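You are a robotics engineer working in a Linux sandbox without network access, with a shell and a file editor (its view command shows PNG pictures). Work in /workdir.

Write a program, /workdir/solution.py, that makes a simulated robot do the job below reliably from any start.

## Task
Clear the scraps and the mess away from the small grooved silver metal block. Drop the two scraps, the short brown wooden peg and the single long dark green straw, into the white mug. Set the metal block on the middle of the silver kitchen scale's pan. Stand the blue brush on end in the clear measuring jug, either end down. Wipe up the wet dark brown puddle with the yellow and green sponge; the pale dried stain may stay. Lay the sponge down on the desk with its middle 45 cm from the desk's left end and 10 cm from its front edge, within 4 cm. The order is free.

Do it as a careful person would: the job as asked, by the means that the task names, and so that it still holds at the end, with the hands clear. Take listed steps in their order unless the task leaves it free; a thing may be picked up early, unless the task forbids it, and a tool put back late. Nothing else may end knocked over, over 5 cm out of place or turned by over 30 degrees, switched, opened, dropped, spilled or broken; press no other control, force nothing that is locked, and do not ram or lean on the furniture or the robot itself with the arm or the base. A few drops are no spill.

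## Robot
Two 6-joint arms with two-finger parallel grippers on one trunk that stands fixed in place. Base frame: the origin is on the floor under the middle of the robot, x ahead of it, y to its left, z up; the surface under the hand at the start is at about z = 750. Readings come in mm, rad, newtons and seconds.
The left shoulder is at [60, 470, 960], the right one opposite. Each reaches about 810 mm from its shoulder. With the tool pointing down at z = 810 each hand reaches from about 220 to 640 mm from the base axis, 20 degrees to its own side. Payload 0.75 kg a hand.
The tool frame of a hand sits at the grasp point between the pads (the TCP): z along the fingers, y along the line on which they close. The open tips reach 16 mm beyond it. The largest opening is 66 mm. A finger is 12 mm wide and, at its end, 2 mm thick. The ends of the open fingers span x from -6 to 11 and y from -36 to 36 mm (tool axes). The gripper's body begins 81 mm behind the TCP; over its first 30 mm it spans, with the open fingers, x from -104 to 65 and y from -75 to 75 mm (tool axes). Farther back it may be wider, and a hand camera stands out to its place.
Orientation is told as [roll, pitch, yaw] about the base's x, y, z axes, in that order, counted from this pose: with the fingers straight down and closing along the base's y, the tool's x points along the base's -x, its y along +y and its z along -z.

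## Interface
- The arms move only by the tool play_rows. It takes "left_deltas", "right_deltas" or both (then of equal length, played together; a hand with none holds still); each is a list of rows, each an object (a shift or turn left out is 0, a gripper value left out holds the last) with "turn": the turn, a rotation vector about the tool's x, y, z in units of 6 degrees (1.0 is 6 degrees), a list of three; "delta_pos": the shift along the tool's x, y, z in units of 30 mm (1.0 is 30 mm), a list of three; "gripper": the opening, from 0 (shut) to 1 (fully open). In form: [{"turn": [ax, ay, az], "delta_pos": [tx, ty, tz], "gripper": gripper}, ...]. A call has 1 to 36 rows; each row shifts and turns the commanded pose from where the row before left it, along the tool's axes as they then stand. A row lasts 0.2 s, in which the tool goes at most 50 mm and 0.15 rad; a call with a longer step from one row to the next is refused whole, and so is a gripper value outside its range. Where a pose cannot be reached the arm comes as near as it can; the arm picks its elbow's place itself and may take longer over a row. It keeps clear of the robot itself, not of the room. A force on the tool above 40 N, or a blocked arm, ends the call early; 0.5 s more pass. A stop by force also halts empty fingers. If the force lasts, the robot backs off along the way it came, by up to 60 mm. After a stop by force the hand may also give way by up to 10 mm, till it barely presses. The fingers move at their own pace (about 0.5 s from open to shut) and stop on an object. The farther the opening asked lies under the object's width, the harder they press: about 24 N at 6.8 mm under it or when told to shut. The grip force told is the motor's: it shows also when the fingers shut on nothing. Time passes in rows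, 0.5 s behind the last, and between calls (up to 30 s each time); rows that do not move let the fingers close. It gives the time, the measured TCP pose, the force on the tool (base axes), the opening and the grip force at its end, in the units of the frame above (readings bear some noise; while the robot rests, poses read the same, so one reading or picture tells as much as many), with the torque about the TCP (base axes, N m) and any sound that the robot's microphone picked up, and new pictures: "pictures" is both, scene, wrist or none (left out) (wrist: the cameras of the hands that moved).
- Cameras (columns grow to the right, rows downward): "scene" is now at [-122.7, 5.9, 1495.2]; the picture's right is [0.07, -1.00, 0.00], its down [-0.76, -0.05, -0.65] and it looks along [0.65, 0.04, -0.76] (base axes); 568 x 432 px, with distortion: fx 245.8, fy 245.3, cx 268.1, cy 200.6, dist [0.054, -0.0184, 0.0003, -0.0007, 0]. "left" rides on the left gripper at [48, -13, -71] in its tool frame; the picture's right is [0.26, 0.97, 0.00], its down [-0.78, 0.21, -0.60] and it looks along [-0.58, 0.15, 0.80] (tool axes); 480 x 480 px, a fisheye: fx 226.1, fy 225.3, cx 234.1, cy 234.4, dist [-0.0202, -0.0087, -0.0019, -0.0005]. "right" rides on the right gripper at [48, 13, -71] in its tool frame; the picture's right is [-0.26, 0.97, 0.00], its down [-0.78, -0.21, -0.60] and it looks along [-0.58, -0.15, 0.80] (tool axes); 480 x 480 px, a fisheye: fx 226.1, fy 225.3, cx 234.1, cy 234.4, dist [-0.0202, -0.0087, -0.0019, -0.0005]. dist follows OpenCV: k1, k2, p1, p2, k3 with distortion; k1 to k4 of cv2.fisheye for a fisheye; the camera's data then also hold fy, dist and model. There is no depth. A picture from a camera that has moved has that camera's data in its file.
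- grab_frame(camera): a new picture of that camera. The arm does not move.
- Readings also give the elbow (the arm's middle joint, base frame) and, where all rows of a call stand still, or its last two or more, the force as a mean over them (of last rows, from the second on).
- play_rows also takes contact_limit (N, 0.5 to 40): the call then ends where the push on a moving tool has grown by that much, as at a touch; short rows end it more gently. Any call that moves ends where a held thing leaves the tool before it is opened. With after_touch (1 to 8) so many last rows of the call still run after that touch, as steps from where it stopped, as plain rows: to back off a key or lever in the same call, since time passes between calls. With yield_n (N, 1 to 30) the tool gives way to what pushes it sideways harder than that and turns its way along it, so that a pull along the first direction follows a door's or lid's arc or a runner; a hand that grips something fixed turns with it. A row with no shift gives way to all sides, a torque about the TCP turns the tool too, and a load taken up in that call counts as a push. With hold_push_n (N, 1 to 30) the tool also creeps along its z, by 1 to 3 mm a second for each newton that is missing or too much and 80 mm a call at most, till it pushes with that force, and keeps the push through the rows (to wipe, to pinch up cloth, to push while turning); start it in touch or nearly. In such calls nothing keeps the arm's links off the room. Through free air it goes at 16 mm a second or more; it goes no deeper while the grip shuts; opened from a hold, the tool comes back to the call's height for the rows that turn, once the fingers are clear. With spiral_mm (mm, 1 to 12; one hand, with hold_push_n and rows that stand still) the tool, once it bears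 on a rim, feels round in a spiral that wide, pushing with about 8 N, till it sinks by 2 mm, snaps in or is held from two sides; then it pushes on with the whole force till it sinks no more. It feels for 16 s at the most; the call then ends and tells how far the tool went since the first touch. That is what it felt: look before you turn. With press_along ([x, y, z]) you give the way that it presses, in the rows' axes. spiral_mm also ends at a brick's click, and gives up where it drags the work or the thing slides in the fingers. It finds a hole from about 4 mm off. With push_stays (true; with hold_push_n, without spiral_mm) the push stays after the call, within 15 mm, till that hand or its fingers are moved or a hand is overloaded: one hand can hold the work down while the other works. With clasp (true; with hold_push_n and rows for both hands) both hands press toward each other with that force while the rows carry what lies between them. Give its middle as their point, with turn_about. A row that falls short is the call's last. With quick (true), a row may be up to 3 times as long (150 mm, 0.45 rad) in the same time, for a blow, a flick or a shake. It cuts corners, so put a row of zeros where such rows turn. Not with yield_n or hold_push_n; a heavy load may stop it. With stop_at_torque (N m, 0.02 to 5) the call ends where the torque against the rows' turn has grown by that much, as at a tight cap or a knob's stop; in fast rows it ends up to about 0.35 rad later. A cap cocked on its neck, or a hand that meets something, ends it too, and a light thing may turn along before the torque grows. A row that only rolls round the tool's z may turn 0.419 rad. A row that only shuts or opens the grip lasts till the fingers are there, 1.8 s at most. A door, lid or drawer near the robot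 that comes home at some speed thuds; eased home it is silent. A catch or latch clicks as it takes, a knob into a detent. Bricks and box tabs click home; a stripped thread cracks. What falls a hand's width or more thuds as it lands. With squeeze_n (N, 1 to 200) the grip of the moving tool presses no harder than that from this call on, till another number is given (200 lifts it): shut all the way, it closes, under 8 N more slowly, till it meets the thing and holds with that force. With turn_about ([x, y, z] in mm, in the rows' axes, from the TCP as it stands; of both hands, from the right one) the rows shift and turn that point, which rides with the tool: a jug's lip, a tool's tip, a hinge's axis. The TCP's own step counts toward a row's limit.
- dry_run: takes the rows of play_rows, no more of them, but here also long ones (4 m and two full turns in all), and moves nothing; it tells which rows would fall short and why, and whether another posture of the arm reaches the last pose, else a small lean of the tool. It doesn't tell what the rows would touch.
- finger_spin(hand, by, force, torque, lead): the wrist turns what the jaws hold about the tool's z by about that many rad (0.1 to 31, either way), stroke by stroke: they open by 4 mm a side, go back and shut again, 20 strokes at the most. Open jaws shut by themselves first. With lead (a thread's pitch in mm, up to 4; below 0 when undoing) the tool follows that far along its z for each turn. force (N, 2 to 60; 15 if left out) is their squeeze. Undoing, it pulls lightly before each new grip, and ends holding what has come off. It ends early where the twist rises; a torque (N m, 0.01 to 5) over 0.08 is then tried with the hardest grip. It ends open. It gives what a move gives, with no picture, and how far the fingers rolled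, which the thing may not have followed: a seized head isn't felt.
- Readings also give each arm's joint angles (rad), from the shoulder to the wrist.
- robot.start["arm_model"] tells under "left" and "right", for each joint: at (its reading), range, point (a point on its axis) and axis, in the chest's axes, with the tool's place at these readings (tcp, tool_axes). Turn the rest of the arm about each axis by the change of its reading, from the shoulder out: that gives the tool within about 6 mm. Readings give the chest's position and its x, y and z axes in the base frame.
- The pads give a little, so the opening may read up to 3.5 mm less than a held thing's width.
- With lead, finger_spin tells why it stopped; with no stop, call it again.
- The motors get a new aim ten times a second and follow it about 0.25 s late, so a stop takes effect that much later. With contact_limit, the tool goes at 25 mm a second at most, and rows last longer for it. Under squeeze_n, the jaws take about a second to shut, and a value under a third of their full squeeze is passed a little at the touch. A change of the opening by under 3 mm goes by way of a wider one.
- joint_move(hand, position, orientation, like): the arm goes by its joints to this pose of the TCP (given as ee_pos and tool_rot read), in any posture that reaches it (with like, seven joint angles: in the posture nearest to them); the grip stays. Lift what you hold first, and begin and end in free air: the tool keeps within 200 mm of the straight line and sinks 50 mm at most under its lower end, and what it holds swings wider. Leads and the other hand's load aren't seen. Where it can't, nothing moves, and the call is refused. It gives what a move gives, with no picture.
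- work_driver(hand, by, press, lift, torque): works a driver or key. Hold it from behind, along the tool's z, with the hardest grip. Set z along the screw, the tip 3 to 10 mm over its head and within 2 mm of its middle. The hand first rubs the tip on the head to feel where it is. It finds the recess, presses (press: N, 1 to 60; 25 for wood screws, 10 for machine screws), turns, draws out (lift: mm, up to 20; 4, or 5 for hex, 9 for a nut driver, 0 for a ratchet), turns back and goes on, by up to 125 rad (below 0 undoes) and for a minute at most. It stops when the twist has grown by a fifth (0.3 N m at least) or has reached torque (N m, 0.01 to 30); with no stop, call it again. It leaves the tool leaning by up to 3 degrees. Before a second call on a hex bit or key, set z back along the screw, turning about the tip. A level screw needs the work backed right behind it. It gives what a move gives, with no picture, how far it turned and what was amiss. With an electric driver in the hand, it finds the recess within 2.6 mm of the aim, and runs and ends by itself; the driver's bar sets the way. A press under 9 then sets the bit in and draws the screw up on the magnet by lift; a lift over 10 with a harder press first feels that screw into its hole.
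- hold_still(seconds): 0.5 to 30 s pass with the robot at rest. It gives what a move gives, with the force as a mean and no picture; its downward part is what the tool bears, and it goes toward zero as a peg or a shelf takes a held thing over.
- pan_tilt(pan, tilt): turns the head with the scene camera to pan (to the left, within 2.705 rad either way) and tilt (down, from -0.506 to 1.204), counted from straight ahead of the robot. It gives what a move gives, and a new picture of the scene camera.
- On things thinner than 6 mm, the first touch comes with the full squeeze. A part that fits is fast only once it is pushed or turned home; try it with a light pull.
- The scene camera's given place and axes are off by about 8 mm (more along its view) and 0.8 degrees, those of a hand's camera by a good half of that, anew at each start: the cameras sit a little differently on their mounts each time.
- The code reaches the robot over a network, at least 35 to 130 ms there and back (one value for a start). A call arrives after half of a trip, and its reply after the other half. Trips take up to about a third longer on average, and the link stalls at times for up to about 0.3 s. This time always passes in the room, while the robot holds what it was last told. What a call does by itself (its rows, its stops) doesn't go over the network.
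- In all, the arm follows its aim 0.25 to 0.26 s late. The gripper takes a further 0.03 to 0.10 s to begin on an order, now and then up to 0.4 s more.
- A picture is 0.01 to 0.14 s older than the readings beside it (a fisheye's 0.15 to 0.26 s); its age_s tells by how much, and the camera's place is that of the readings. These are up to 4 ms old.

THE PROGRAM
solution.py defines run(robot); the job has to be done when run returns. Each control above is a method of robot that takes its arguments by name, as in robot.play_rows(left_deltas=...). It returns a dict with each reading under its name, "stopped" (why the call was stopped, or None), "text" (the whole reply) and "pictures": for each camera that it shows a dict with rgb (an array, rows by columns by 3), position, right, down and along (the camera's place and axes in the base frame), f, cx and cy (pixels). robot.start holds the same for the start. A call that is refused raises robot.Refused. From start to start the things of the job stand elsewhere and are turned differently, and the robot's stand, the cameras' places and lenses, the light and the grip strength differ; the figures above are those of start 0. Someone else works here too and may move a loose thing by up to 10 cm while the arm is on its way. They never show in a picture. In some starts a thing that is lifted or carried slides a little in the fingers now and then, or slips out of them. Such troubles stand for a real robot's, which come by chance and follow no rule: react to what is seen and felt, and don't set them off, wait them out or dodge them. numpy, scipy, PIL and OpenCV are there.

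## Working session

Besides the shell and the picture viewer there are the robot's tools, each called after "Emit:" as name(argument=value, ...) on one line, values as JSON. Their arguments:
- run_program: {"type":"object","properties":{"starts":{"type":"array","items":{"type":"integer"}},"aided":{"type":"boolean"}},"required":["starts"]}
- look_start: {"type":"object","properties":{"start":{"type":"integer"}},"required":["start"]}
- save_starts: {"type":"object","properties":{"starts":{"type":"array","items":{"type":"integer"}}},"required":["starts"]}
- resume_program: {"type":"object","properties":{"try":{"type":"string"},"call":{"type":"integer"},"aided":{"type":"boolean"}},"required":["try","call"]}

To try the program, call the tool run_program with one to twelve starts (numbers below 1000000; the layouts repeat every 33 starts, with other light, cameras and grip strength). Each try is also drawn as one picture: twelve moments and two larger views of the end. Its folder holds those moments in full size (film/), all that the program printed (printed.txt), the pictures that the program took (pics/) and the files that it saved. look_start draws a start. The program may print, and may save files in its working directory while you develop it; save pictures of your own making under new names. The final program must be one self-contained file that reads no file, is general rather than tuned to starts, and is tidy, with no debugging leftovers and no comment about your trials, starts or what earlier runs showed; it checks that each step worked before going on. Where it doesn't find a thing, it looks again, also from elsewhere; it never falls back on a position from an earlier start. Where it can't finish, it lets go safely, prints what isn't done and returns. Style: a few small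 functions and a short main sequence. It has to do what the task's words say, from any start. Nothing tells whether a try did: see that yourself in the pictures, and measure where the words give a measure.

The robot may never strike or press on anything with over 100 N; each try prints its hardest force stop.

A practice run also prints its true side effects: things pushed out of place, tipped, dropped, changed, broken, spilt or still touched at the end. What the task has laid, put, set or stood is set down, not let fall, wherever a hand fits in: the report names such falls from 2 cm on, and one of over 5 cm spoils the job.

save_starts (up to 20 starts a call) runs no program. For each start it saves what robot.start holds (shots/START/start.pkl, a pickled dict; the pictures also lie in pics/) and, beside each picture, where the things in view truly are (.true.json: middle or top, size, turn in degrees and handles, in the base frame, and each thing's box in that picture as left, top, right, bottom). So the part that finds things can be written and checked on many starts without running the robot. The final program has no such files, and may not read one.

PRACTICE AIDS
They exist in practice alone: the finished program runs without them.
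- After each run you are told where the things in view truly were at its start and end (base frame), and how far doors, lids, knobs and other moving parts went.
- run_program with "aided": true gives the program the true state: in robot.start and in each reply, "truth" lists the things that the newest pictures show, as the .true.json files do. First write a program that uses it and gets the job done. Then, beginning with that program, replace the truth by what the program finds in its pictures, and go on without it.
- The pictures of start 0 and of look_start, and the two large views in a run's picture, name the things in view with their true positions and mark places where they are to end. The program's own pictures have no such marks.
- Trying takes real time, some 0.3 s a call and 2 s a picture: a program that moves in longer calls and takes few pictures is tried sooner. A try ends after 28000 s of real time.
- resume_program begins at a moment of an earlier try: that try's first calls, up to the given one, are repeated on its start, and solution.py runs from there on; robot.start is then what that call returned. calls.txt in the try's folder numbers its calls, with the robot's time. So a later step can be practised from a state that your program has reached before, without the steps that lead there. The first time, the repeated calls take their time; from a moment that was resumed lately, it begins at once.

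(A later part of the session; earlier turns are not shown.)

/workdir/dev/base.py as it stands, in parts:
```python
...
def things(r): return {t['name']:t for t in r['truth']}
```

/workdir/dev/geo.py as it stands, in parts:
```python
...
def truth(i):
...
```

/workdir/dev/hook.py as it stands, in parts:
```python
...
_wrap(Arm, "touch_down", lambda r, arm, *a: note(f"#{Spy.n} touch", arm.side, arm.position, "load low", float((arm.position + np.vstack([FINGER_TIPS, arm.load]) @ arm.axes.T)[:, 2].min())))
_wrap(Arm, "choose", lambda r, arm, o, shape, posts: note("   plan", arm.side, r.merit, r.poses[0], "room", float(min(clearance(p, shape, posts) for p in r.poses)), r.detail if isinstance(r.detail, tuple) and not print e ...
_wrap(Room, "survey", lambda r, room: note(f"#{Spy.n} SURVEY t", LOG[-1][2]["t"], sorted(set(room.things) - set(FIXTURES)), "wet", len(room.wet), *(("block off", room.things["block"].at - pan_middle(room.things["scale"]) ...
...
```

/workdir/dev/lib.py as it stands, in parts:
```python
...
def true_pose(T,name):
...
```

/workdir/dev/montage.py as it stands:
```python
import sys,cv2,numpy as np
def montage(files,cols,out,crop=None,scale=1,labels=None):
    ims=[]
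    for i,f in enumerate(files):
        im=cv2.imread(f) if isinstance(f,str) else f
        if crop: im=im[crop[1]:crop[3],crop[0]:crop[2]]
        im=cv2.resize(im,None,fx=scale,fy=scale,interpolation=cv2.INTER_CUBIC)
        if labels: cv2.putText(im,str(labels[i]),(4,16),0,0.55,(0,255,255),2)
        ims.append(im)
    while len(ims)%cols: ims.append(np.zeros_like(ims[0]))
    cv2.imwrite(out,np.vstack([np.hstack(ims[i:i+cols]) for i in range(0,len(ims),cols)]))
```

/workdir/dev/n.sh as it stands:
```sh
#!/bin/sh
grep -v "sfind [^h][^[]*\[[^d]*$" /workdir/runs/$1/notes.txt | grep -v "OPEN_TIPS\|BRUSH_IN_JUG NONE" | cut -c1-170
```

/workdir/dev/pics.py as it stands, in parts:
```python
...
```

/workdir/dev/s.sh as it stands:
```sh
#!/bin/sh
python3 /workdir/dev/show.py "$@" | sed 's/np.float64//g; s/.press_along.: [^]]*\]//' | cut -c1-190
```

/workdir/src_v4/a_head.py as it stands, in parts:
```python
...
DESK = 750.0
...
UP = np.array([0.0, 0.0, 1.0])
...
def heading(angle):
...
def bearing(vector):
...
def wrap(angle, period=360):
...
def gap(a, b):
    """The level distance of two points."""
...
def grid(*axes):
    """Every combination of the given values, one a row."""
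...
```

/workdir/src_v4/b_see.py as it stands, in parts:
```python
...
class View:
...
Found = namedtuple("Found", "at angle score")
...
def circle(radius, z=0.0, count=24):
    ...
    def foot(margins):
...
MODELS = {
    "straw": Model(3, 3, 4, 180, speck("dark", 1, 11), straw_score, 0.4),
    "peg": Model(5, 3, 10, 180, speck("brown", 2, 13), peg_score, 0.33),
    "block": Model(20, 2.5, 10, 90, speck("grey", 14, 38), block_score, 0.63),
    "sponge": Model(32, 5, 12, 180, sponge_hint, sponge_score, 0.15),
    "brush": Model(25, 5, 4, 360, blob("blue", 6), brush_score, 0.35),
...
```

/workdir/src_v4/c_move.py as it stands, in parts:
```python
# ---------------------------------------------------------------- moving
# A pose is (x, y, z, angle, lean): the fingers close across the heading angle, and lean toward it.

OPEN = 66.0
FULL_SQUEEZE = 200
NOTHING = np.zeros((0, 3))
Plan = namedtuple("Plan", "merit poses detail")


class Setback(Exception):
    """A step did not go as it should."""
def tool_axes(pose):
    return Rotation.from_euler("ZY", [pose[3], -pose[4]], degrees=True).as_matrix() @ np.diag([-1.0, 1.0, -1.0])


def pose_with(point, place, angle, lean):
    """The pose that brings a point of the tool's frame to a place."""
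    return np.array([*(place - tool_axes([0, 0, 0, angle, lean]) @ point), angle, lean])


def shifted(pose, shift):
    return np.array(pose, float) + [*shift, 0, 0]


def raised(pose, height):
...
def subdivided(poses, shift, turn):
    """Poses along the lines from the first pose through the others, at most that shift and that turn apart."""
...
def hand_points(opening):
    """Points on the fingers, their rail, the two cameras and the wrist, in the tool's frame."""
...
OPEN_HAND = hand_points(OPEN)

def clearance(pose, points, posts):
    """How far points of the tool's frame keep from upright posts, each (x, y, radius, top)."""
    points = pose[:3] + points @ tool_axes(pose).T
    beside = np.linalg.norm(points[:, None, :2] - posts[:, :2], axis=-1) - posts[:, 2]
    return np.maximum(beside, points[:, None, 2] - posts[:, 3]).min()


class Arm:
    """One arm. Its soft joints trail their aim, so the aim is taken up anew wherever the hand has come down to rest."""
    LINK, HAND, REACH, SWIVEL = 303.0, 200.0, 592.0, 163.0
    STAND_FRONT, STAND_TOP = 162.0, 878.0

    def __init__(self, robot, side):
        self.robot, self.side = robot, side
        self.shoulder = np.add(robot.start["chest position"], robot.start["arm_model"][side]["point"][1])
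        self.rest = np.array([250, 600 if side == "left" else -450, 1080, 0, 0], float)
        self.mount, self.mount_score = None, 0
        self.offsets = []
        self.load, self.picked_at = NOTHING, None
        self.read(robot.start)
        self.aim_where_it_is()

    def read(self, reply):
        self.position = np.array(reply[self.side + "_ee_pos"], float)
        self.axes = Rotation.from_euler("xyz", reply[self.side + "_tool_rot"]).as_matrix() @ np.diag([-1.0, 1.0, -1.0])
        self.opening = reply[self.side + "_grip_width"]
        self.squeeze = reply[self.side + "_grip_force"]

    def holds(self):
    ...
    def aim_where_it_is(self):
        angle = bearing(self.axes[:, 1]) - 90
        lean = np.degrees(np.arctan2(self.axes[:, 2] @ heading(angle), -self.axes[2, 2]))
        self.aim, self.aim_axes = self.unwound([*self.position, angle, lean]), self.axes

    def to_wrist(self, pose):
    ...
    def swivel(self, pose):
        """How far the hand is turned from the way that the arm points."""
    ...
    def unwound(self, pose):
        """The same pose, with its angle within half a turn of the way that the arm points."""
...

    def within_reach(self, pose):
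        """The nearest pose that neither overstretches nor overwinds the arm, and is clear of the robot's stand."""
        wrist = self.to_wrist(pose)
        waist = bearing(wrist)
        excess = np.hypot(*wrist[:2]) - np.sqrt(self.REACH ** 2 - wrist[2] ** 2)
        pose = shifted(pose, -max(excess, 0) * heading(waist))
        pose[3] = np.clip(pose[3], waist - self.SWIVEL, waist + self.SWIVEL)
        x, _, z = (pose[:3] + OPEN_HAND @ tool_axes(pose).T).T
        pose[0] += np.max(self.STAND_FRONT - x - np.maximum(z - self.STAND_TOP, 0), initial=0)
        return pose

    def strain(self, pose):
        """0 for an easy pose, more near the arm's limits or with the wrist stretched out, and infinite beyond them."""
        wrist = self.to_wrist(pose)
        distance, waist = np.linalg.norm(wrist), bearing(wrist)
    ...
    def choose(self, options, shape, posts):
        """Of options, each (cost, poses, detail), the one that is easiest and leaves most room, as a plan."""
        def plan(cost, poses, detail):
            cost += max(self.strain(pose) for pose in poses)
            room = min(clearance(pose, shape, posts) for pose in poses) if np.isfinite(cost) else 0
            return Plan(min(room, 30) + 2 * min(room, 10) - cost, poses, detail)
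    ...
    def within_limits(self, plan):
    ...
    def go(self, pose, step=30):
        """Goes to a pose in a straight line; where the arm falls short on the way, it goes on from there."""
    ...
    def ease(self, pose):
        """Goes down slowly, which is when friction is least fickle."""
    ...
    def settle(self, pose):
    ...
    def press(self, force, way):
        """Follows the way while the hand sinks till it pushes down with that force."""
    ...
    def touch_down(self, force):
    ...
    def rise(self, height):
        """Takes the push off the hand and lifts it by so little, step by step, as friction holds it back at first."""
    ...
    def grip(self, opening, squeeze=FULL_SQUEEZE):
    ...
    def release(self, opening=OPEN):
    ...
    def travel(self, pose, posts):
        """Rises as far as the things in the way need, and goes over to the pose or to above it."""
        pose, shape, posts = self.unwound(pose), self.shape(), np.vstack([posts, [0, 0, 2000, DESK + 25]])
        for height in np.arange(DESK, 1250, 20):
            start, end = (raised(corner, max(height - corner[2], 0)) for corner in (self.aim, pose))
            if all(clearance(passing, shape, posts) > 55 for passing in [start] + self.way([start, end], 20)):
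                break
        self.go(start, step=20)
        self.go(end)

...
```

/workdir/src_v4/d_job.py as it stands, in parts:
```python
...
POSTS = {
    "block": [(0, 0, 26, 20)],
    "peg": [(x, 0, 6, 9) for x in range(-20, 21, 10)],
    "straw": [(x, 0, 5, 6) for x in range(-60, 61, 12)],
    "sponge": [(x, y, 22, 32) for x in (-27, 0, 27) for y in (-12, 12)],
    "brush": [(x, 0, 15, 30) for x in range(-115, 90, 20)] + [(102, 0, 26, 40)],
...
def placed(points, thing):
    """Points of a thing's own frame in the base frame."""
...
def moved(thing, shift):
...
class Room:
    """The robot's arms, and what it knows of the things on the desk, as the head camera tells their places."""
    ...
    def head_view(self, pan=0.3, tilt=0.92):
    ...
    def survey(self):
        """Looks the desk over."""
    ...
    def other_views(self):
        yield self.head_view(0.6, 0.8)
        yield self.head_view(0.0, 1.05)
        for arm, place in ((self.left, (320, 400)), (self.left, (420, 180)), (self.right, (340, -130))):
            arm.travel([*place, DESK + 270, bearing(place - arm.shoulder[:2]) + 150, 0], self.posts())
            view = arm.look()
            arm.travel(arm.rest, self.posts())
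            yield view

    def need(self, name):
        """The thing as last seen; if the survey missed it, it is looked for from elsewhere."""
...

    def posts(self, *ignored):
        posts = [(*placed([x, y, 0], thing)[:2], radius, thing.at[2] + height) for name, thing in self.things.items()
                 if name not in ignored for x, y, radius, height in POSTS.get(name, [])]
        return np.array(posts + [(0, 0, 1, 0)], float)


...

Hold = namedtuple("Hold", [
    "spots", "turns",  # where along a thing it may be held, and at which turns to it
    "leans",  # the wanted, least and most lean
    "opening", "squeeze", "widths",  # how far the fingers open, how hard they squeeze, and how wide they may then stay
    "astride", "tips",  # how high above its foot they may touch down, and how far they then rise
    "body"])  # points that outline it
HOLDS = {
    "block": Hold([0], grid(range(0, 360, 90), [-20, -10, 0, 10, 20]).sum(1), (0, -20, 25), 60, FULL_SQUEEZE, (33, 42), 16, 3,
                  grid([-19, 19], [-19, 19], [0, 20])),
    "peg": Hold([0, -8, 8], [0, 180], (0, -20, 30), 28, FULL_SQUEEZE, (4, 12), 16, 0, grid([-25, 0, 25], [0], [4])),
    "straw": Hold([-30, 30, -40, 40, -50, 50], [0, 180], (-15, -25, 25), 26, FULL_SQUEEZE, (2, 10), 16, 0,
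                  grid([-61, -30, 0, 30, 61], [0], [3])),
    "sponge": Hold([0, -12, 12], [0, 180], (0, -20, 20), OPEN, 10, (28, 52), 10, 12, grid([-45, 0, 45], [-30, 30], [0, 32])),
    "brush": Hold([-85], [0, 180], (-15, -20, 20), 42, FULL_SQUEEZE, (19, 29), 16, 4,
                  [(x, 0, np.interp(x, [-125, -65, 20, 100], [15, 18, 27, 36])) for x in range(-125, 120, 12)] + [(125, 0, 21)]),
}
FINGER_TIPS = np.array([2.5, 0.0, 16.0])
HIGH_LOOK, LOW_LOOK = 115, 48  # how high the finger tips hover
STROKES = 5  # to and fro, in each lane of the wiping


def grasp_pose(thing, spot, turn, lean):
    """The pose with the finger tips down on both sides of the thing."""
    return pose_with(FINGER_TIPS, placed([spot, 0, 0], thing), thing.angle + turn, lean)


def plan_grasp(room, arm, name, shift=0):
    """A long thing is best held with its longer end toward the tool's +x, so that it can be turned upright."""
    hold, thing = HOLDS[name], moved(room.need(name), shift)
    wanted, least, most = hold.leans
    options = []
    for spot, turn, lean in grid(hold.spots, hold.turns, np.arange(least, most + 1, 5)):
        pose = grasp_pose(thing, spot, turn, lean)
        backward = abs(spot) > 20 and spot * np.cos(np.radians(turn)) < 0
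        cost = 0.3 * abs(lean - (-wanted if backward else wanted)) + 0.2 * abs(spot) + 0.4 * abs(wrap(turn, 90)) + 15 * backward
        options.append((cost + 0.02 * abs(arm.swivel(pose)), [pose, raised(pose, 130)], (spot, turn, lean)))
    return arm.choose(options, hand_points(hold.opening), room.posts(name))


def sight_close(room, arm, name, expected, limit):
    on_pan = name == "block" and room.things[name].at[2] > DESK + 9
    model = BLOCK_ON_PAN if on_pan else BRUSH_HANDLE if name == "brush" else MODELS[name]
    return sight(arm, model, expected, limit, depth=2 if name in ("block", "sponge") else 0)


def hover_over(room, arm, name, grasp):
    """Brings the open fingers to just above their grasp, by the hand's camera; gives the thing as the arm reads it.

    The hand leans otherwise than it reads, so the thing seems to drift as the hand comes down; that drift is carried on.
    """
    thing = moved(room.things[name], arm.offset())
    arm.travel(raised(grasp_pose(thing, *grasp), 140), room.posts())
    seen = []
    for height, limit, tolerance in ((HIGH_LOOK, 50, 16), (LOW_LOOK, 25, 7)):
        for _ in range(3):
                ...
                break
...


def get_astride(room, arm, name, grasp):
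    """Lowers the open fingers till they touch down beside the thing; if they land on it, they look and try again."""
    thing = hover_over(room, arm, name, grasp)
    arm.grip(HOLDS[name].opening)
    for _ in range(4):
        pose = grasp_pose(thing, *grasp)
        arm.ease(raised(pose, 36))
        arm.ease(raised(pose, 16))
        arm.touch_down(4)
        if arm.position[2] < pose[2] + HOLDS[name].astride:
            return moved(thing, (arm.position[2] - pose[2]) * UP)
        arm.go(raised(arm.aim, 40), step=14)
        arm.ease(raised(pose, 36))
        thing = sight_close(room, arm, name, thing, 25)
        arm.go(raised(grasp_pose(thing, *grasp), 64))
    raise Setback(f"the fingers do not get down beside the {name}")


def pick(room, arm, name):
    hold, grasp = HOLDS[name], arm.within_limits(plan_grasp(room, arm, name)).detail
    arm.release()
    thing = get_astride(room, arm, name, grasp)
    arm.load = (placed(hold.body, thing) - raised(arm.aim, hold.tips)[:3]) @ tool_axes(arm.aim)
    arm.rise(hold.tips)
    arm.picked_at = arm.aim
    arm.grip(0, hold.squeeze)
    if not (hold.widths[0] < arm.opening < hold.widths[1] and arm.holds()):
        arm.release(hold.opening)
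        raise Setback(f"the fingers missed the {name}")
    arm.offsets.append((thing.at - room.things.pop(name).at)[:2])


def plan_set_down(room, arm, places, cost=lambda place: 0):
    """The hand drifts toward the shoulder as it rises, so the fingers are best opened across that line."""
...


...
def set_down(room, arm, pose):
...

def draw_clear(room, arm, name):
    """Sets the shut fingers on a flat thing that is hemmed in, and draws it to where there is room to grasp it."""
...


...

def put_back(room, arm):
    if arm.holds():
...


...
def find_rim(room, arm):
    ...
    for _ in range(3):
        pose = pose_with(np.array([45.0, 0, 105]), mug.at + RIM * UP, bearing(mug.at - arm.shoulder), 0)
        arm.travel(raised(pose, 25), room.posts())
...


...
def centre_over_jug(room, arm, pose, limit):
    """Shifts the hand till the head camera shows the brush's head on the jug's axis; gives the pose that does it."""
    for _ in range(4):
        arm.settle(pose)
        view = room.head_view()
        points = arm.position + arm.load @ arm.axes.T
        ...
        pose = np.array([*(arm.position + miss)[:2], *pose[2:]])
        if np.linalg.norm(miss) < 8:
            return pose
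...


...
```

```bash
cd /workdir; dev/n.sh 021_start8 | head -42; dev/s.sh 021_start8 29 38;  dev/s.sh 021_start8 68 78
```

```text
   #3 wet 195 [271. 246.] [316. 291.]
#3 SURVEY t 7.2 ['block', 'brush', 'peg', 'sponge', 'straw'] wet 195
   plan right -9.89 [369.7  60.4 764.2 211.5 -20. ] room 1.42 
   plan left -1.62 [370.3  62.  764.8 201.5 -15. ] room 2.96 
   plan right -9.89 [369.7  60.4 764.2 211.5 -20. ] room 1.42 
   #7 wfind block  [361.5  91.  743.1] 34.83 1.64 d [-14.9  26.5]
   #10 wfind block  [360.8  90.2 743.3] 34.5 1.64 d [-0.7 -0.8]
   #13 wfind block  [356.7  88.9 744.9] 34.33 1.31 d [-4.1 -1.2]
#18 touch right [348.2  84.4 769.6] load low 755.51
#30 PICKED block right w 37.1 19.7 offset [-21.4  24. ]
   plan right 34.79 [ 414.5 -120.7  785.2   25.   -20. ] room 44.78 
#32 STOP stopped in row 32 (right hand): the force on the tool passed its limit at 40 N (the readings are from after the stop); the commanded pose is now the m
PRINT #32 the right arm was stopped in row 32 (right hand): the force on the tool passed its limit at 40 N (the readings are from after the stop); the commanded pose is n
#37 touch right [345.8  77.3 771.2] load low 753.82
   #42 wet 199 [271. 246.] [316. 291.]
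#42 SURVEY t 88.6 ['block', 'brush', 'peg', 'sponge', 'straw'] wet 199
   plan right -6.48 [373.2  58.3 764.2 216.7 -20. ] room 2.31 
   plan left -0.74 [373.2  58.3 764.2 216.7 -20. ] room 2.31 
   plan right -6.48 [373.2  58.3 764.2 216.7 -20. ] room 2.31 
   #48 wfind block  [364.7  89.5 745.4] 35.33 1.64 d [6.6 2.5]
   #51 wfind block  [360.5  87.2 745.7] 34.83 1.34 d [-4.3 -2.3]
#56 touch right [352.3  83.6 769.8] load low 755.7
#68 PICKED block right w 37.4 19.7 offset [-20.8  23.2]
   plan right 35.27 [ 413.8 -122.4  785.2   24.9  -20. ] room 46.54 
#70 SHORT right row 27 (row 27: joint 5 at its end (1 is at the shoulder); short by 4.0 mm and 0.105 rad)
#76 touch right [ 392.4 -101.3  781.4] load low 763.81
   #81 sfind BLOCK_ON_PAN  [ 392.2 -127.9  768. ] 27.5 0.54 d [-15.2  -4.1]
   #81 wet 197 [271. 246.] [316. 291.]
#81 SURVEY t 159.1 ['block', 'brush', 'peg', 'sponge', 'straw'] wet 199 block off [-15.2  -4.1   0. ]
   plan right -0.37 [ 394.4 -126.7  784.    27.5    0. ] room 0.0 
   plan left -inf [ 399.9 -126.9  782.2    7.5  -20. ] room -2.57 
   plan right -0.37 [ 394.4 -126.7  784.    27.5    0. ] room 0.0 
   #86 wfind BLOCK_ON_PAN  [ 385.5 -107.4  761. ] 26.67 0.79 d [14.5 -3.1]
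   #89 wfind BLOCK_ON_PAN  [ 379.8 -107.6  763.8] 27.5 0.6 d [-5.7 -0.2]
#94 touch right [ 379.2 -105.3  783.4] load low 767.46
#103 PICKED block right w 37.1 19.8 offset [-14.7  20.2]
   plan right 50.0 [ 408.3 -121.   787.    44.9    0. ] room 41.44 
#109 touch right [387.7 -96.6 785.9] load low 766.55
   #114 sfind BLOCK_ON_PAN  [ 407.2 -114.   768. ] -45.83 0.5 d [0.1 9.9]
   #114 wet 199 [271. 246.] [316. 291.]
#114 SURVEY t 211.5 ['block', 'brush', 'peg', 'sponge', 'straw'] wet 199 block off [0.1 9.9 0. ]
   plan left 31.44 [361.9   9.2 765.3 185.8 -10. ] room 18.82 
29 play r 1 {} t 47.1 p [344.5  76.5 770.1] F [ 1.4  2.7 -7.8] w 60.2 0.1 q [  66.   58.   54.  -13.   54. -142.] 
30 play r 3 {'squeeze_n': 200} t 48.5 p [344.4  75.6 771. ] F [-2.  -5.5 -1.7] w 37.1 19.7 q [  66.   57.   54.  -13.   54. -142.] 
31 play r 10 {} t 51.1 p [346.5  80.6 996. ] F [ -9.9 -22.6  -6. ] w 37.1 19.8 q [  66.   52.   20.  -11.   90. -150.] 
32 play r 32 {} t 58.2 p [394.8 -82.2 988.9] F [-13.1 -13.7  -9.9] w 37.1 19.9 q [ 47.  53.  19.   8. 122.  22.] stopped in row 32 (right hand): the force on the tool passed its limit at 4
33 play r 32 {} t 65.3 p [339.4  75.3 966.8] F [ 4.4 11.   3.1] w 37.1 20.2 q [  67.   47.   37.  -12.   80. -148.] 
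34 play r 12 {} t 68.2 p [341.9  77.  815.8] F [1.8 6.  4.6] w 37.1 20.2 q [  66.   51.   58.  -13.   54. -143.] 
35 play r 3 {} t 69.4 p [344.6  76.3 784.2] F [1.7 5.5 5.2] w 37.1 19.9 q [  66.   54.   59.  -14.   50. -142.] 
36 play r 10 {'hold_push_n': 4, } t 72.0 p [345.6  77.2 771.2] F [-4.3 -7.4 10.5] w 37.1 19.8 q [  66.   56.   59.  -14.   48. -141.] 
37 play r 10 {'hold_push_n': 4, } t 74.5 p [345.8  77.3 771.2] F [-3.7 -5.9  9.4] w 37.1 20.5 q [  66.   56.   59.  -14.   48. -141.] 
38 play r 3 {'squeeze_n': 200} t 75.9 p [349.8  72.4 770.1] F [ -4.4 -11.3  12.7] w 63.4 0.0 q [  65.   56.   58.  -15.   49. -142.] 
68 play r 3 {'squeeze_n': 200} t 129.1 p [349.   76.  772.1] F [ 2.2  5.9 -0.5] w 37.4 19.7 q [  65.   58.   53.  -13.   55. -144.] 
69 play r 10 {} t 131.7 p [350.3  80.7 995.5] F [ -7.  -16.   -3.3] w 37.4 20.2 q [  65.   54.   17.  -10.   91. -151.] 
70 play r 32 {} t 137.7 p [373.2 -71.9 979.9] F [-16.6 -21.4 -24.2] w 37.4 20.0 q [ 53.  54.  20.  -4. 123. -10.] 
71 play r 7 {} t 139.7 p [ 381.8 -112.8  975.5] F [-5.7 -5.6 -4.5] w 37.4 20.1 q [ 45.  46.  37.   8. 119.  23.] 
72 play r 1 {} t 140.4 p [ 381.9 -112.3  975.6] F [-1.3 -1.4 -3.5] w 37.4 19.8 q [ 45.  46.  37.   8. 119.  23.] 
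73 play r 11 {} t 143.2 p [ 383.  -110.8  838.7] F [3.8 5.5 4.5] w 37.4 19.8 q [45. 49. 59.  7. 93. 20.] 
74 play r 4 {} t 144.6 p [ 390.  -103.8  794.9] F [-19.2 -19.9   3.9] w 37.4 19.2 q [45. 55. 54.  7. 91. 20.] 
75 play r 10 {'hold_push_n': 4, } t 147.2 p [ 392.3 -101.5  781.4] F [-6.6 -7.8 10.3] w 37.4 19.8 q [45. 57. 54.  7. 89. 19.] 
76 play r 10 {'hold_push_n': 4, } t 149.7 p [ 392.4 -101.3  781.4] F [-2.6 -2.5  9.7] w 37.4 19.1 q [45. 57. 54.  7. 89. 19.] 
77 play r 3 {'squeeze_n': 200} t 151.3 p [390.4 -99.3 780.6] F [-8.9 -7.4  8.5] w 64.6 0.0 q [45. 57. 54.  7. 89. 19.] 
78 play r 8 {} t 153.4 p [ 388.2 -104.3  831.9] F [-3.5 -3.1 -8.6] w 65.3 0.1 q [45. 54. 50.  7. 99. 21.] 
```

```bash
cd /workdir; dev/n.sh 021_start16 | head -24; grep "sfind jug" runs/021_start16/notes.txt | head -5;  grep "sfind jug" runs/021_start8/notes.txt | head -5; dev/s.sh 021_start16 3 21; python3 dev/pics.py 021_start16:5,8,19 021_start8:3,9,12
```

```text
   #3 wet 194 [256. 312.] [298. 357.]
#3 SURVEY t 4.3 ['block', 'brush', 'peg', 'sponge', 'straw'] wet 194
   plan right -inf [409.1 142.8 764.2  15.8 -20. ] room -75.31 
   plan left -15.55 [397.9 138.  765.6  35.8  25. ] room -2.08 
   plan left -70.43 [442.2 139.4 765.6  15.8  25. ] room -17.87 
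   plan left -74.41 [437.9 164.9 765.9 325.8  20. ] room -19.05 
   plan left -61.62 [420.  177.6 765.6  25.8  25. ] room -16.21 
   plan left -9.72 [395.2 181.  764.2 215.8 -20. ] room -0.61 
   plan left 26.87 [373.7 175.8 764.8 215.8 -15. ] room 13.25 
   plan left 31.68 [359.4 160.9 765.7 215.8  -5. ] room 15.1 
   plan left 29.43 [355.6 142.  766.1 305.8  15. ] room 14.96 
   plan left 4.63 [361.2 116.1 766.  235.8   0. ] room 4.71 
   plan left 26.87 [373.7  97.8 764.8 215.8 -15. ] room 13.13 
   plan left 16.93 [395.2  91.  764.2 215.8 -20. ] room 8.23 
   plan left -32.97 [420.   99.7 765.6  25.8  25. ] room -6.62 
   plan left -58.62 [436.9 115.5 765.6  35.8  25. ] room -16.45 
   plan left -10.34 [403.6 142.1 781.   35.8   0. ] room -24.01 
   #6 wfind block  [408.3 144.5 741. ] 35.83 1.37 d [6.8 3.8]
   #9 wfind block  [407.8 138.5 742.8] 36.0 1.28 d [-0.5 -6. ]
#12 touch left [413.7 141.1 797.3] load low 781.26
   plan right -inf [370.1 165.3 764.2  15.8 -20. ] room -46.53 
   plan left 31.68 [359.4 160.9 765.7 215.8  -5. ] room 15.1 
   plan left 31.68 [359.4 160.9 765.7 215.8  -5. ] room 15.1 
   #19 wfind block  [411.5 143.6 741. ] 35.33 1.57 d [ 48.9 -19.5]
   #3 sfind jug  [525.3 145.5 750. ] 0.0 0.6
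   #22 sfind jug  [534.2 141.3 750. ] 0.0 0.59
   #52 sfind jug  [532.9 140.8 750. ] 0.0 0.57
   #86 sfind jug  [534. 141. 750.] 0.0 0.59
   #116 sfind jug  [533.6 141.  750. ] 0.0 0.58
   #3 sfind jug  [511.   91.6 750. ] 0.0 0.44
   #42 sfind jug  [511.2  91.8 750. ] 0.0 0.42
   #81 sfind jug  [511.2  91.6 750. ] 0.0 0.43
   #114 sfind jug  [511.   91.8 750. ] 0.0 0.43
   #146 sfind jug  [511.2  91.8 750. ] 0.0 0.43
3 pan_ l 0 {'pan': 0.3, 'tilt': 0.92} t 4.3 p [ 251.8  599.8 1077.7] F [9.6 4.9 5.9] w 66.0 0.0 q [-34. -24. 110.   0.  94. -35.] 
4 play l 17 {} t 16.8 p [403.6 147.2 972.5] F [-14.4  13.6  -6.9] w 66.0 0.0 q [43. 24. 74. -1. 83. 79.] 
5 play l 7 {} t 18.8 p [404.5 143.  883.8] F [ 4.5 -2.5  6.7] w 66.0 0.1 q [44. 28. 83. -1. 68. 80.] 
6 grab_frame {'camera': 'left'}
7 play l 1 {} t 20.1 p [407.9 146.9 882.6] F [-6.3  5.6  0.7] w 66.0 0.0 q [43. 29. 83. -1. 68. 79.] 
8 play l 6 {} t 21.8 p [411.3 144.6 805.2] F [ 3.7 -3.3  5.4] w 66.0 0.1 q [43. 36. 86. -1. 57. 79.] 
9 grab_frame {'camera': 'left'}
10 play l 3 {'squeeze_n': 200} t 23.8 p [411.6 145.  803. ] F [ 3.6 -4.7  4.6] w 0.0 16.0 q [43. 36. 87. -1. 57. 79.] 
11 play l 2 {} t 24.8 p [415.1 140.3 797. ] F [-12.3  14.1  16.8] w 0.0 15.7 q [43. 37. 86. -1. 55. 81.] 
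12 play l 10 {'hold_push_n': 2, } t 27.4 p [413.7 141.1 797.3] F [-4.3  7.   9.1] w 0.0 15.0 q [43. 37. 86. -1. 56. 81.] 
13 play l 9 {'hold_push_n': 2, } t 29.7 p [376.  163.2 790.4] F [10.8 -7.8  6.5] w 0.0 15.1 q [45. 32. 98. -1. 50. 82.] 
14 play l 3 {} t 30.9 p [367.  167.2 831.4] F [-2.6  3.3 -9. ] w 0.0 15.4 q [45. 27. 97. -1. 58. 81.] 
15 play l 3 {'squeeze_n': 200} t 33.6 p [367.4 166.9 832.2] F [-4.   3.1 -0.5] w 66.0 0.0 q [45. 27. 97. -1. 58. 81.] 
16 play l 6 {} t 35.4 p [367.6 161.1 951.7] F [-1.5  2.1 -9.6] w 66.0 0.0 q [45. 19. 86. -1. 78. 82.] 
17 play l 31 {} t 42.2 p [353.6 159.3 957.5] F [ 10.6 -12.5   1.2] w 66.0 0.0 q [ 49.  16.  88.  -6.  77. -93.] 
18 play l 7 {} t 44.1 p [355.  156.6 882.8] F [ 2.4 -3.3  5.5] w 66.0 0.1 q [ 49.  21.  97.  -6.  62. -92.] 
19 grab_frame {'camera': 'left'}
20 play l 5 {} t 46.3 p [350.1 161.8 951. ] F [ -1.    1.5 -10.2] w 66.0 0.0 q [ 49.  16.  90.  -6.  76. -93.] 
21 play l 25 {} t 51.9 p [ 244.7  600.5 1075.8] F [ -8.2  -7.  -10.7] w 66.0 0.0 q [-35. -25. 112.   0.  93. -36.] 
```

```bash
cd /workdir; python3 - <<'E'
import re
p='src/c_move.py'; s=open(p).read()
def rep(a,b,cnt=1):
    global s
    assert s.count(a)>=1,a
    s=s.replace(a,b)
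rep("""# A pose is (x, y, z, angle, lean): the fingers close across the heading angle, and lean toward it.""",
"""# A pose is (x, y, z, angle, lean, roll): the fingers close across the heading angle, lean toward it and roll about it.""")
rep("""    return Rotation.from_euler("ZY", [pose[3], -pose[4]], degrees=True).as_matrix() @ np.diag([-1.0, 1.0, -1.0])""",
"""    return Rotation.from_euler("ZXY", [pose[3], pose[5], -pose[4]], degrees=True).as_matrix() @ DOWNWARD""")
rep("""NOTHING = np.zeros((0, 3))
""","""NOTHING = np.zeros((0, 3))
DOWNWARD = np.diag([-1.0, 1.0, -1.0])  # the tool's axes when its angles are all 0
""")
rep("""def pose_with(point, place, angle, lean):""","""def pose_with(point, place, angle, lean=0, roll=0):""")
rep("""    return np.array([*(place - tool_axes([0, 0, 0, angle, lean]) @ point), angle, lean])""",
"""    pose = np.array([*place, angle, lean, roll], float)
    return shifted(pose, -tool_axes(pose) @ point)""")
rep("[*shift, 0, 0]","[*shift, 0, 0, 0]")
rep("1080, 0, 0], float)","1080, 0, 0, 0], float)")
rep("""_tool_rot"]).as_matrix() @ np.diag([-1.0, 1.0, -1.0])""","""_tool_rot"]).as_matrix() @ DOWNWARD""")
rep("""        angle = bearing(self.axes[:, 1]) - 90
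        lean = np.degrees(np.arctan2(self.axes[:, 2] @ heading(angle), -self.axes[2, 2]))
        self.aim, self.aim_axes = self.unwound([*self.position, angle, lean]), self.axes
""","""        angle, roll, pitch = Rotation.from_matrix(self.axes @ DOWNWARD).as_euler("ZXY", degrees=True)
        self.aim, self.aim_axes = self.unwound([*self.position, angle, -pitch, roll]), self.axes
""")
rep('''    def within_reach(self, pose):
        """The nearest pose that neither overstretches nor overwinds the arm, and is clear of the robot's stand."""
        wrist = self.to_wrist(pose)
        waist = bearing(wrist)
        excess = np.hypot(*wrist[:2]) - np.sqrt(self.REACH ** 2 - wrist[2] ** 2)
        pose = shifted(pose, -max(excess, 0) * heading(waist))
''','''    def wrist_angles(self, pose):
        """How far the wrist is bent, and how far the forearm is twisted to bend it that way."""
        wrist = self.to_wrist(pose)
        distance, waist = np.linalg.norm(wrist), bearing(wrist)
        slope = np.arcsin(wrist[2] / distance) - np.arccos(min(distance / 2 / self.LINK, 1))
        forearm, fingers = np.cos(slope) * heading(waist) + np.sin(slope) * UP, tool_axes(pose)[:, 2]
        hinge = np.cross(forearm, fingers)
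        return np.degrees(np.arccos(np.clip([forearm @ fingers, hinge @ heading(waist + 90) / np.linalg.norm(hinge)], -1, 1)))

    def within_reach(self, pose):
        """The nearest pose that doesn't overstretch, overbend or overwind the arm, and is clear of the robot's stand."""
        wrist = self.to_wrist(pose)
        waist = bearing(wrist)
        excess = np.hypot(*wrist[:2]) - np.sqrt(self.REACH ** 2 - wrist[2] ** 2)
        pose = shifted(pose, -max(excess, 0) * heading(waist))
        while self.wrist_angles(pose)[0] > self.BEND and np.hypot(*self.to_wrist(pose)[:2]) > 200:
            pose = shifted(pose, -3 * heading(waist))
''')
rep('''        wrist = self.to_wrist(pose)
        distance, waist = np.linalg.norm(wrist), bearing(wrist)
        if not 170 < distance < self.REACH - 4 or abs(self.swivel(pose)) > self.SWIVEL - 8:
            return np.inf
        slope = np.arcsin(wrist[2] / distance) - np.arccos(distance / 2 / self.LINK)
        forearm, fingers = np.cos(slope) * heading(waist) + np.sin(slope) * UP, tool_axes(pose)[:, 2]
        bend = np.degrees(np.arccos(forearm @ fingers))
        hinge = np.cross(forearm, fingers)
        twist = np.degrees(np.arctan2(np.linalg.norm(np.cross(hinge, heading(waist + 90))), hinge @ heading(waist + 90)))
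        if not 14 < bend < 118 or twist > 140:
            return np.inf
''','''        distance = np.linalg.norm(self.to_wrist(pose))
        if not 170 < distance < self.REACH - 4 or abs(self.swivel(pose)) > self.SWIVEL - 8:
            return np.inf
        bend, twist = self.wrist_angles(pose)
        if not 14 < bend < self.BEND or twist > 140:
            return np.inf
''')
rep("LINK, HAND, REACH, SWIVEL = 303.0, 200.0, 592.0, 163.0","LINK, HAND, REACH, BEND, SWIVEL = 303.0, 200.0, 592.0, 115.0, 163.0")
open(p,'w').write(s)

p='src/d_job.py'; s=open(p).read()
rep("bearing(place - arm.shoulder[:2]) + 150, 0], self.posts())","bearing(place - arm.shoulder[:2]) + 150, 0, 0], self.posts())")
a=s.index("Hold = namedtuple"); b=s.index("def sight_close")
s=s[:a]+'''Hold = namedtuple("Hold", [
    "spots", "turns",  # where along a thing it may be held, and at which turns to it
    "leans", "rolls",  # the wanted, least and most lean, and the rolls with which the hand may come in
    "opening", "squeeze", "widths",  # how far the fingers open, how hard they squeeze, and how wide they may then stay
    "astride", "tips",  # how high above its foot they may touch down, and how far they then rise
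    "body"])  # points that outline it
HOLDS = {
    "block": Hold([0], grid(range(0, 360, 90), [-20, -10, 0, 10, 20]).sum(1), (0, -20, 25), [0], 60, FULL_SQUEEZE, (33, 42), 16, 3,
                  grid([-19, 19], [-19, 19], [0, 20])),
    "peg": Hold([0, -8, 8], [0, 180], (0, -20, 30), [0], 28, FULL_SQUEEZE, (4, 12), 16, 0, grid([-25, 0, 25], [0], [4])),
    "straw": Hold([-30, 30, -40, 40, -50, 50], [0, 180], (-15, -25, 25), [0], 26, FULL_SQUEEZE, (2, 10), 16, 0,
                  grid([-61, -30, 0, 30, 61], [0], [3])),
    "sponge": Hold([0], [0, 180], (0, -20, 20), [-26, 26], OPEN, 10, (28, 52), 12, 12, grid([-45, 0, 45], [-30, 30], [0, 32])),
    "brush": Hold([-85], [0, 180], (-15, -20, 20), [0], 42, FULL_SQUEEZE, (19, 29), 16, 4,
                  [(x, 0, np.interp(x, [-125, -65, 20, 100], [15, 18, 27, 36])) for x in range(-125, 120, 12)] + [(125, 0, 21)]),
}
Grasp = namedtuple("Grasp", "spot turn lean roll")
FINGER_TIPS = np.array([2.5, 0.0, 16.0])
HIGH_LOOK, LOW_LOOK = 115, 48  # how high the finger tips hover
STROKES = 5  # to and fro, in each lane of the wiping


def grasp_pose(thing, grasp):
    """The pose with the finger tips down on both sides of the thing."""
    return pose_with(FINGER_TIPS, placed([grasp.spot, 0, 0], thing), thing.angle + grasp.turn, grasp.lean)


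def way_in(thing, grasp):
    """The poses by which the open fingers get astride the thing, down to 16 mm above its foot.

    The sponge is nearly as wide as they open, and a finger that catches its edge rolls it over. So the hand
    is rolled: its lower finger comes down well beside the sponge, and shoves it along while the other one follows.
    """
    pose = grasp_pose(thing, grasp)
    if grasp.roll == 0:
        return [raised(pose, 36), raised(pose, 16)]
    side = -np.sign(grasp.roll)
    tip, outward = FINGER_TIPS + [0, side * OPEN / 2, 0], side * heading(pose[3] + 90)
    return [pose_with(tip, thing.at + aside * outward + height * UP, pose[3], grasp.lean, roll)
            for aside, height, roll in ((43, 60, grasp.roll), (43, 18, grasp.roll), (26, 18, grasp.roll), (8, 18, 0))]


def plan_grasp(room, arm, name, shift=0):
    """A long thing is best held with its longer end toward the tool's +x, so that it can be turned upright."""
    hold, thing = HOLDS[name], moved(room.need(name), shift)
    wanted, least, most = hold.leans
    options = []
    for grasp in map(Grasp._make, grid(hold.spots, hold.turns, np.arange(least, most + 1, 5), hold.rolls)):
        way = way_in(thing, grasp)
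        backward = abs(grasp.spot) > 20 and grasp.spot * np.cos(np.radians(grasp.turn)) < 0
        cost = (0.3 * abs(grasp.lean - (-wanted if backward else wanted)) + 15 * backward + 0.2 * abs(grasp.spot)
                + 0.4 * abs(wrap(grasp.turn, 90)) + 0.02 * abs(arm.swivel(way[-1])))
        cost += 2 * max(room.inset(thing.at) - max(room.inset(way[-1]), 0), 0) * (grasp.roll != 0 and room.inset(way[-1]) < 50)
        options.append((cost, [raised(way[-1], -16), *way[1:-1], raised(grasp_pose(thing, grasp), 130)], grasp))
    return arm.choose(options, hand_points(hold.opening), room.posts(name))


'''+s[b:]
s=s.replace("grasp_pose(thing, *grasp)","grasp_pose(thing, grasp)")
a=s.index("def get_astride"); b=s.index("def plan_set_down")
s=s[:a]+'''def get_astride(room, arm, name, grasp):
    """Lowers the open fingers till they touch down on both sides of the thing; gives it as the arm reads it."""
    thing = hover_over(room, arm, name, grasp)
    arm.grip(HOLDS[name].opening)
    way = way_in(thing, grasp)
    for pose in way[:1] + (subdivided(way, 7, 4) if grasp.roll else way[1:]):
        arm.ease(pose)
    arm.touch_down(4)
    height = arm.position[2] - grasp_pose(thing, grasp)[2]
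    if height > HOLDS[name].astride:
        raise Setback(f"the fingers do not get down beside the {name}")
    return moved(thing, height * UP)


def pick(room, arm, name):
    hold, grasp = HOLDS[name], arm.within_limits(plan_grasp(room, arm, name)).detail
    arm.release()
    thing = get_astride(room, arm, name, grasp)
    load = (placed(hold.body, thing) - raised(arm.aim, hold.tips)[:3]) @ tool_axes(arm.aim)
    arm.load = load - [0, load[:, 1].mean(), 0]
    arm.rise(hold.tips)
    arm.picked_at = arm.aim
    arm.grip(0, hold.squeeze)
    if not (hold.widths[0] < arm.opening < hold.widths[1] and arm.holds()):
        arm.release(hold.opening)
        raise Setback(f"the fingers missed the {name}")
    arm.offsets.append((thing.at - room.things.pop(name).at)[:2])


'''+s[b:]
a=s.index("def draw_clear"); b=s.index("def put_back")
s=s[:a]+'''def plan_drawing(room, arm, name):
    """How the shut fingers can best draw a flat thing to where there is room to grasp it."""
    thing, options = room.need(name), []
    for shift in circle(45, count=12):
        body = placed(HOLDS[name].body, moved(thing, shift))
        space = min(clearance(body, room.posts(name)), *map(room.inset, body), 10)
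        cost = 60 - plan_grasp(room, arm, name, shift).merit - 3 * space
        for turn, lean in grid(range(0, 360, 20), [-20, 0, 20]):
            grasp = Grasp(0, turn, lean, 0)
            pose = raised(grasp_pose(thing, grasp), MODELS[name].height - 5)
            options.append((0.3 * cost + 0.2 * abs(lean), [pose, shifted(pose, shift)], (grasp, shift)))
    return arm.choose(options, OPEN_HAND, room.posts(name))


def draw_clear(room, arm, name, grasp, shift):
    pose = grasp_pose(hover_over(room, arm, name, grasp), grasp)
    arm.grip(0)
    arm.ease(raised(pose, MODELS[name].height + 8))
    arm.touch_down(2)
    arm.press(2, arm.way([arm.aim, shifted(arm.aim, shift)], 5))
    arm.go(raised(arm.aim, 60), step=20)
    room.things[name] = moved(room.things[name], shift)


def fetch(room, arm, name):
    """Picks a thing up; if this arm can't get at it well, the other one first brings it to a free place between them."""
    other = room.left if arm is room.right else room.right
    own, others = (plan_grasp(room, hand, name).merit for hand in (arm, other))
    if max(own, others) < -12 and name in ("block", "sponge"):
        nearer = arm if own > others else other
        if (drawing := plan_drawing(room, nearer, name)).merit > max(own, others) + 10:
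            draw_clear(room, nearer, name, *drawing.detail)
            own, others = (plan_grasp(room, hand, name).merit for hand in (arm, other))
    if own < min(others - 15, 10):
        front = room.need("desk's corner").at[0]
        places = grid(front + np.arange(50, 200, 20), np.arange(-100, 200, 20), [DESK])
        pick(room, other, name)
        set_down(room, other, plan_set_down(room, other, places, lambda place: 0.4 * max(gap(place, arm.shoulder), 540)))
        other.travel(other.rest, room.posts())
        room.survey()
    pick(room, arm, name)


'''+s[b:]
rep('''    def posts(self, *ignored):''','''    def inset(self, place):
        """How far a place lies from the desk's front edge and its left end."""
        corner = self.need("desk's corner").at
        return min(place[0] - corner[0], corner[1] - place[1])

    def posts(self, *ignored):''')
rep("bearing(mug.at - arm.shoulder), 0)","bearing(mug.at - arm.shoulder))")
rep('''    for _ in range(4):
        arm.settle(pose)
        view = room.head_view()''','''    for _ in range(5):
        arm.go(shifted(pose, 50 * UP - 18 * heading(bearing(arm.to_wrist(pose)))))
        arm.ease(pose)
        view = room.head_view()''')
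rep('''    """Shifts the hand till the head camera shows the brush's head on the jug's axis; gives the pose that does it."""''',
'''    """Shifts the hand till the head camera shows the brush's head on the jug's axis; gives the pose that does it.

    The hand comes in from above and from the shoulder's side each time, so that the joints' friction always tells alike.
    """''')
rep("if np.linalg.norm(miss) < 8:","if np.linalg.norm(miss) < 10:")
open(p,'w').write(s)

p='src/c_move.py'; s=open(p).read()
rep('''def clearance(pose, points, posts):
    """How far points of the tool's frame keep from upright posts, each (x, y, radius, top)."""
    points = pose[:3] + points @ tool_axes(pose).T
''','''def carried(points, pose):
    """Points of the tool's frame in the base frame."""
    return pose[:3] + points @ tool_axes(pose).T


def clearance(points, posts):
    """How far points keep from upright posts, each (x, y, radius, top)."""
''')
rep("x, _, z = (pose[:3] + OPEN_HAND @ tool_axes(pose).T).T","x, _, z = carried(OPEN_HAND, pose).T")
rep("clearance(pose, shape, posts) for","clearance(carried(shape, pose), posts) for")
rep("clearance(passing, shape, posts)","clearance(carried(shape, passing), posts)")
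open(p,'w').write(s)
p='dev/hook.py'; s=open(p).read()
rep("clearance(p, shape, posts)","clearance(carried(shape, p), posts)")
rep('''r.detail if isinstance(r.detail, tuple) and not print else ""''','''np.array(r.detail) if isinstance(r.detail, Grasp) else ""''')
open(p,'w').write(s)
E
cat dev/lib.py | head -20
cat > dev/t_plan.py <<'E'
from lib import *
class Fake:
    def __init__(s,i): s.start=geo.load(i)
def true_room(i):
    T=geo.truth(i); room=Room(Fake(i))
    for n in MODELS:
        c,a=true_pose(T,'corner' if n.startswith('desk') else n); c[2]=750
        room.things[n]=Found(c,a,1)
    return room,T
def true_posts(room,*ign):
    old=dict(POSTS)
    POSTS['mug']=[(0,0,39,95)]+[(x,0,7,85) for x in(45,55,63,70)]
    POSTS['jug']=[(0,0,47+0.09*z,z) for z in (30,60,90,120,145)]+[(x,0,8,135) for x in(65,75,85,97)]
    p=room.posts(*ign); POSTS.update(old); return p
def true_room_of(room,p,shape,n): return min(clearance(carried(shape,q),true_posts(room,n)) for q in p.poses)
if __name__=='__main__':
  for i in range(33):
    room,T=true_room(i); out=[]
    for n in('block','peg','straw','sponge','brush'):
        arm=room.right if n=='block' else room.left; other=room.left if n=='block' else room.right
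        p=plan_grasp(room,arm,n); q=plan_grasp(room,other,n); tag=''
        if p.merit<min(q.merit-15,10): p,arm,tag=q,other,'*'
        if n in('block','sponge'):
            out.append(f"{n[:2]}{tag:1} m{p.merit:3.0f} r{true_room_of(room,p,hand_points(HOLDS[n].opening),n):3.0f} l{p.detail.lean:3.0f} ro{p.detail.roll:3.0f}")
            if n=='sponge': out[-1]+=f" inset {room.inset(room.things[n].at):.0f}>{room.inset(p.poses[0]):.0f}"
            if p.merit<0:
                d=plan_drawing(room,arm,n); out[-1]+=f" DRAW m{d.merit:.0f} r{true_room_of(room,d,OPEN_HAND,n):.0f} then {plan_grasp(room,arm,n,d.detail[1]).merit:.0f}"
        del room.things[n]
    print(f'{i:2d}',' | '.join(out),flush=True)
E
dev/build.sh; cd dev; time python3 t_plan.py
```

```text
import glob,sys,os,pickle,time
os.chdir('/workdir'); sys.path.insert(0,'/workdir/dev')
import geo
from montage import montage
for f in sorted(glob.glob('/workdir/src/*.py')): exec(compile(open(f).read(),f,'exec'))
np.set_printoptions(precision=1,suppress=True,linewidth=220)
NAMES={'straw':'long drinking straw','peg':'dowel','block':'aluminium offcut','sponge':'sponge','scale':'kitchen scale pan','brush':'dish brush','mug':'mug','jug':'measuring jug'}
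def true_pose(T,name):
    if name=='puddle': return np.array(T['desk front strip']['top'])-[340,-450,0]+[280,280,0],0
    if name=='corner': return np.array(T['desk front strip']['top'])-[340,-450,0]+[210,500,0],0
    t=T[NAMES[name]]; c=np.array(t.get('centre',t.get('top')),float); a=t.get('yaw',0)
    if name in('straw','peg'): a+=90
    if name=='scale': c=c-[18,0,0]; a=0
    if name=='mug': c=c-19*heading(a)
    if name=='jug': c=c-14.5*heading(a)
    if name=='sponge':
        k=np.array(t['corners']); d=k[1]-k[0]; a=bearing(d)+(0 if np.hypot(*d[:2])>75 else 90)
    return c,a
1143 solution.py
 0 bl  m 11 r 22 l 25 ro  0 | sp  m 42 r 55 l  5 ro-26 inset 47>72
 1 bl  m 21 r 17 l 15 ro  0 | sp  m 43 r 56 l -5 ro-26 inset 111>133
 2 bl  m 32 r 33 l 25 ro  0 | sp  m 49 r 48 l  0 ro-26 inset 50>72
 3 bl  m 26 r 28 l 25 ro  0 | sp  m-65 r  2 l -5 ro-26 inset 98>121 DRAW m49 r29 then 31
 4 bl  m 16 r 20 l 25 ro  0 | sp  m 47 r 65 l  0 ro 26 inset 49>65
 5 bl  m 13 r 11 l 25 ro  0 | sp  m 33 r 48 l 10 ro-26 inset 85>108
 6 bl* m 32 r 30 l-20 ro  0 | sp  m 47 r 68 l -5 ro-26 inset 80>59
 7 bl* m 47 r 32 l  0 ro  0 | sp  m 30 r 21 l-10 ro-26 inset 67>92
 8 bl  m -8 r  2 l-20 ro  0 DRAW m16 r13 then 23 | sp  m 42 r 35 l 20 ro 26 inset 136>143
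 9 bl  m 12 r  9 l 25 ro  0 | sp  m 48 r 79 l  0 ro-26 inset 42>58
10 bl* m 14 r 22 l-20 ro  0 | sp  m 49 r 64 l  0 ro-26 inset 75>92
11 bl* m 30 r 13 l  5 ro  0 | sp  m 28 r 36 l 20 ro-26 inset 107>114
12 bl  m 32 r  7 l 25 ro  0 | sp  m 46 r 60 l-10 ro-26 inset 53>64
13 bl  m 32 r 28 l 25 ro  0 | sp  m 28 r 37 l-15 ro-26 inset 62>80
14 bl* m 31 r 26 l 15 ro  0 | sp  m 47 r 60 l  0 ro-26 inset 101>87
15 bl* m 23 r 12 l-20 ro  0 | sp  m 18 r 17 l 15 ro-26 inset 77>102
16 bl* m-15 r  4 l 25 ro  0 DRAW m-3 r16 then 33 | sp  m 38 r 60 l-20 ro 26 inset 40>53
17 bl  m 13 r 12 l 25 ro  0 | sp  m 48 r 25 l  5 ro-26 inset 39>64
18 bl  m 29 r 26 l 25 ro  0 | sp  m 49 r 67 l  0 ro 26 inset 80>61
19 bl* m 35 r  8 l-10 ro  0 | sp  m-19 r 16 l  0 ro-26 inset 93>118 DRAW m53 r29 then 45
20 bl  m 28 r 24 l 20 ro  0 | sp  m 45 r 63 l  0 ro 26 inset 89>67
21 bl* m 43 r 25 l  0 ro  0 | sp  m 45 r 25 l-10 ro 26 inset 83>82
22 bl* m 23 r 17 l-20 ro  0 | sp  m-113 r-22 l 10 ro 26 inset 117>92 DRAW m24 r48 then -26
23 bl* m 46 r 28 l  0 ro  0 | sp  m 48 r 47 l  5 ro 26 inset 85>63
24 bl  m 26 r 16 l 25 ro  0 | sp  m 28 r 13 l  5 ro-26 inset 71>96
25 bl  m 16 r 16 l 25 ro  0 | sp  m 45 r 30 l 10 ro-26 inset 47>49
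26 bl* m 41 r 22 l  0 ro  0 | sp  m 50 r 85 l  0 ro 26 inset 86>61
27 bl  m  6 r  5 l  0 ro  0 | sp  m 27 r 30 l-20 ro-26 inset 54>77
28 bl  m 16 r 12 l 25 ro  0 | sp  m 50 r 76 l  0 ro-26 inset 50>73
29 bl  m 19 r 16 l 25 ro  0 | sp  m 36 r 30 l  5 ro-26 inset 48>70
30 bl* m 42 r 27 l  0 ro  0 | sp  m -3 r 60 l-15 ro 26 inset 68>44 DRAW m55 r66 then 46
31 bl* m 45 r 28 l -5 ro  0 | sp  m 30 r 12 l -5 ro-26 inset 102>127
32 bl* m 41 r 26 l 10 ro  0 | sp  m 29 r 41 l-10 ro-26 inset 71>92
real	0m27.652s
user	0m27.569s
sys	0m0.088s
```

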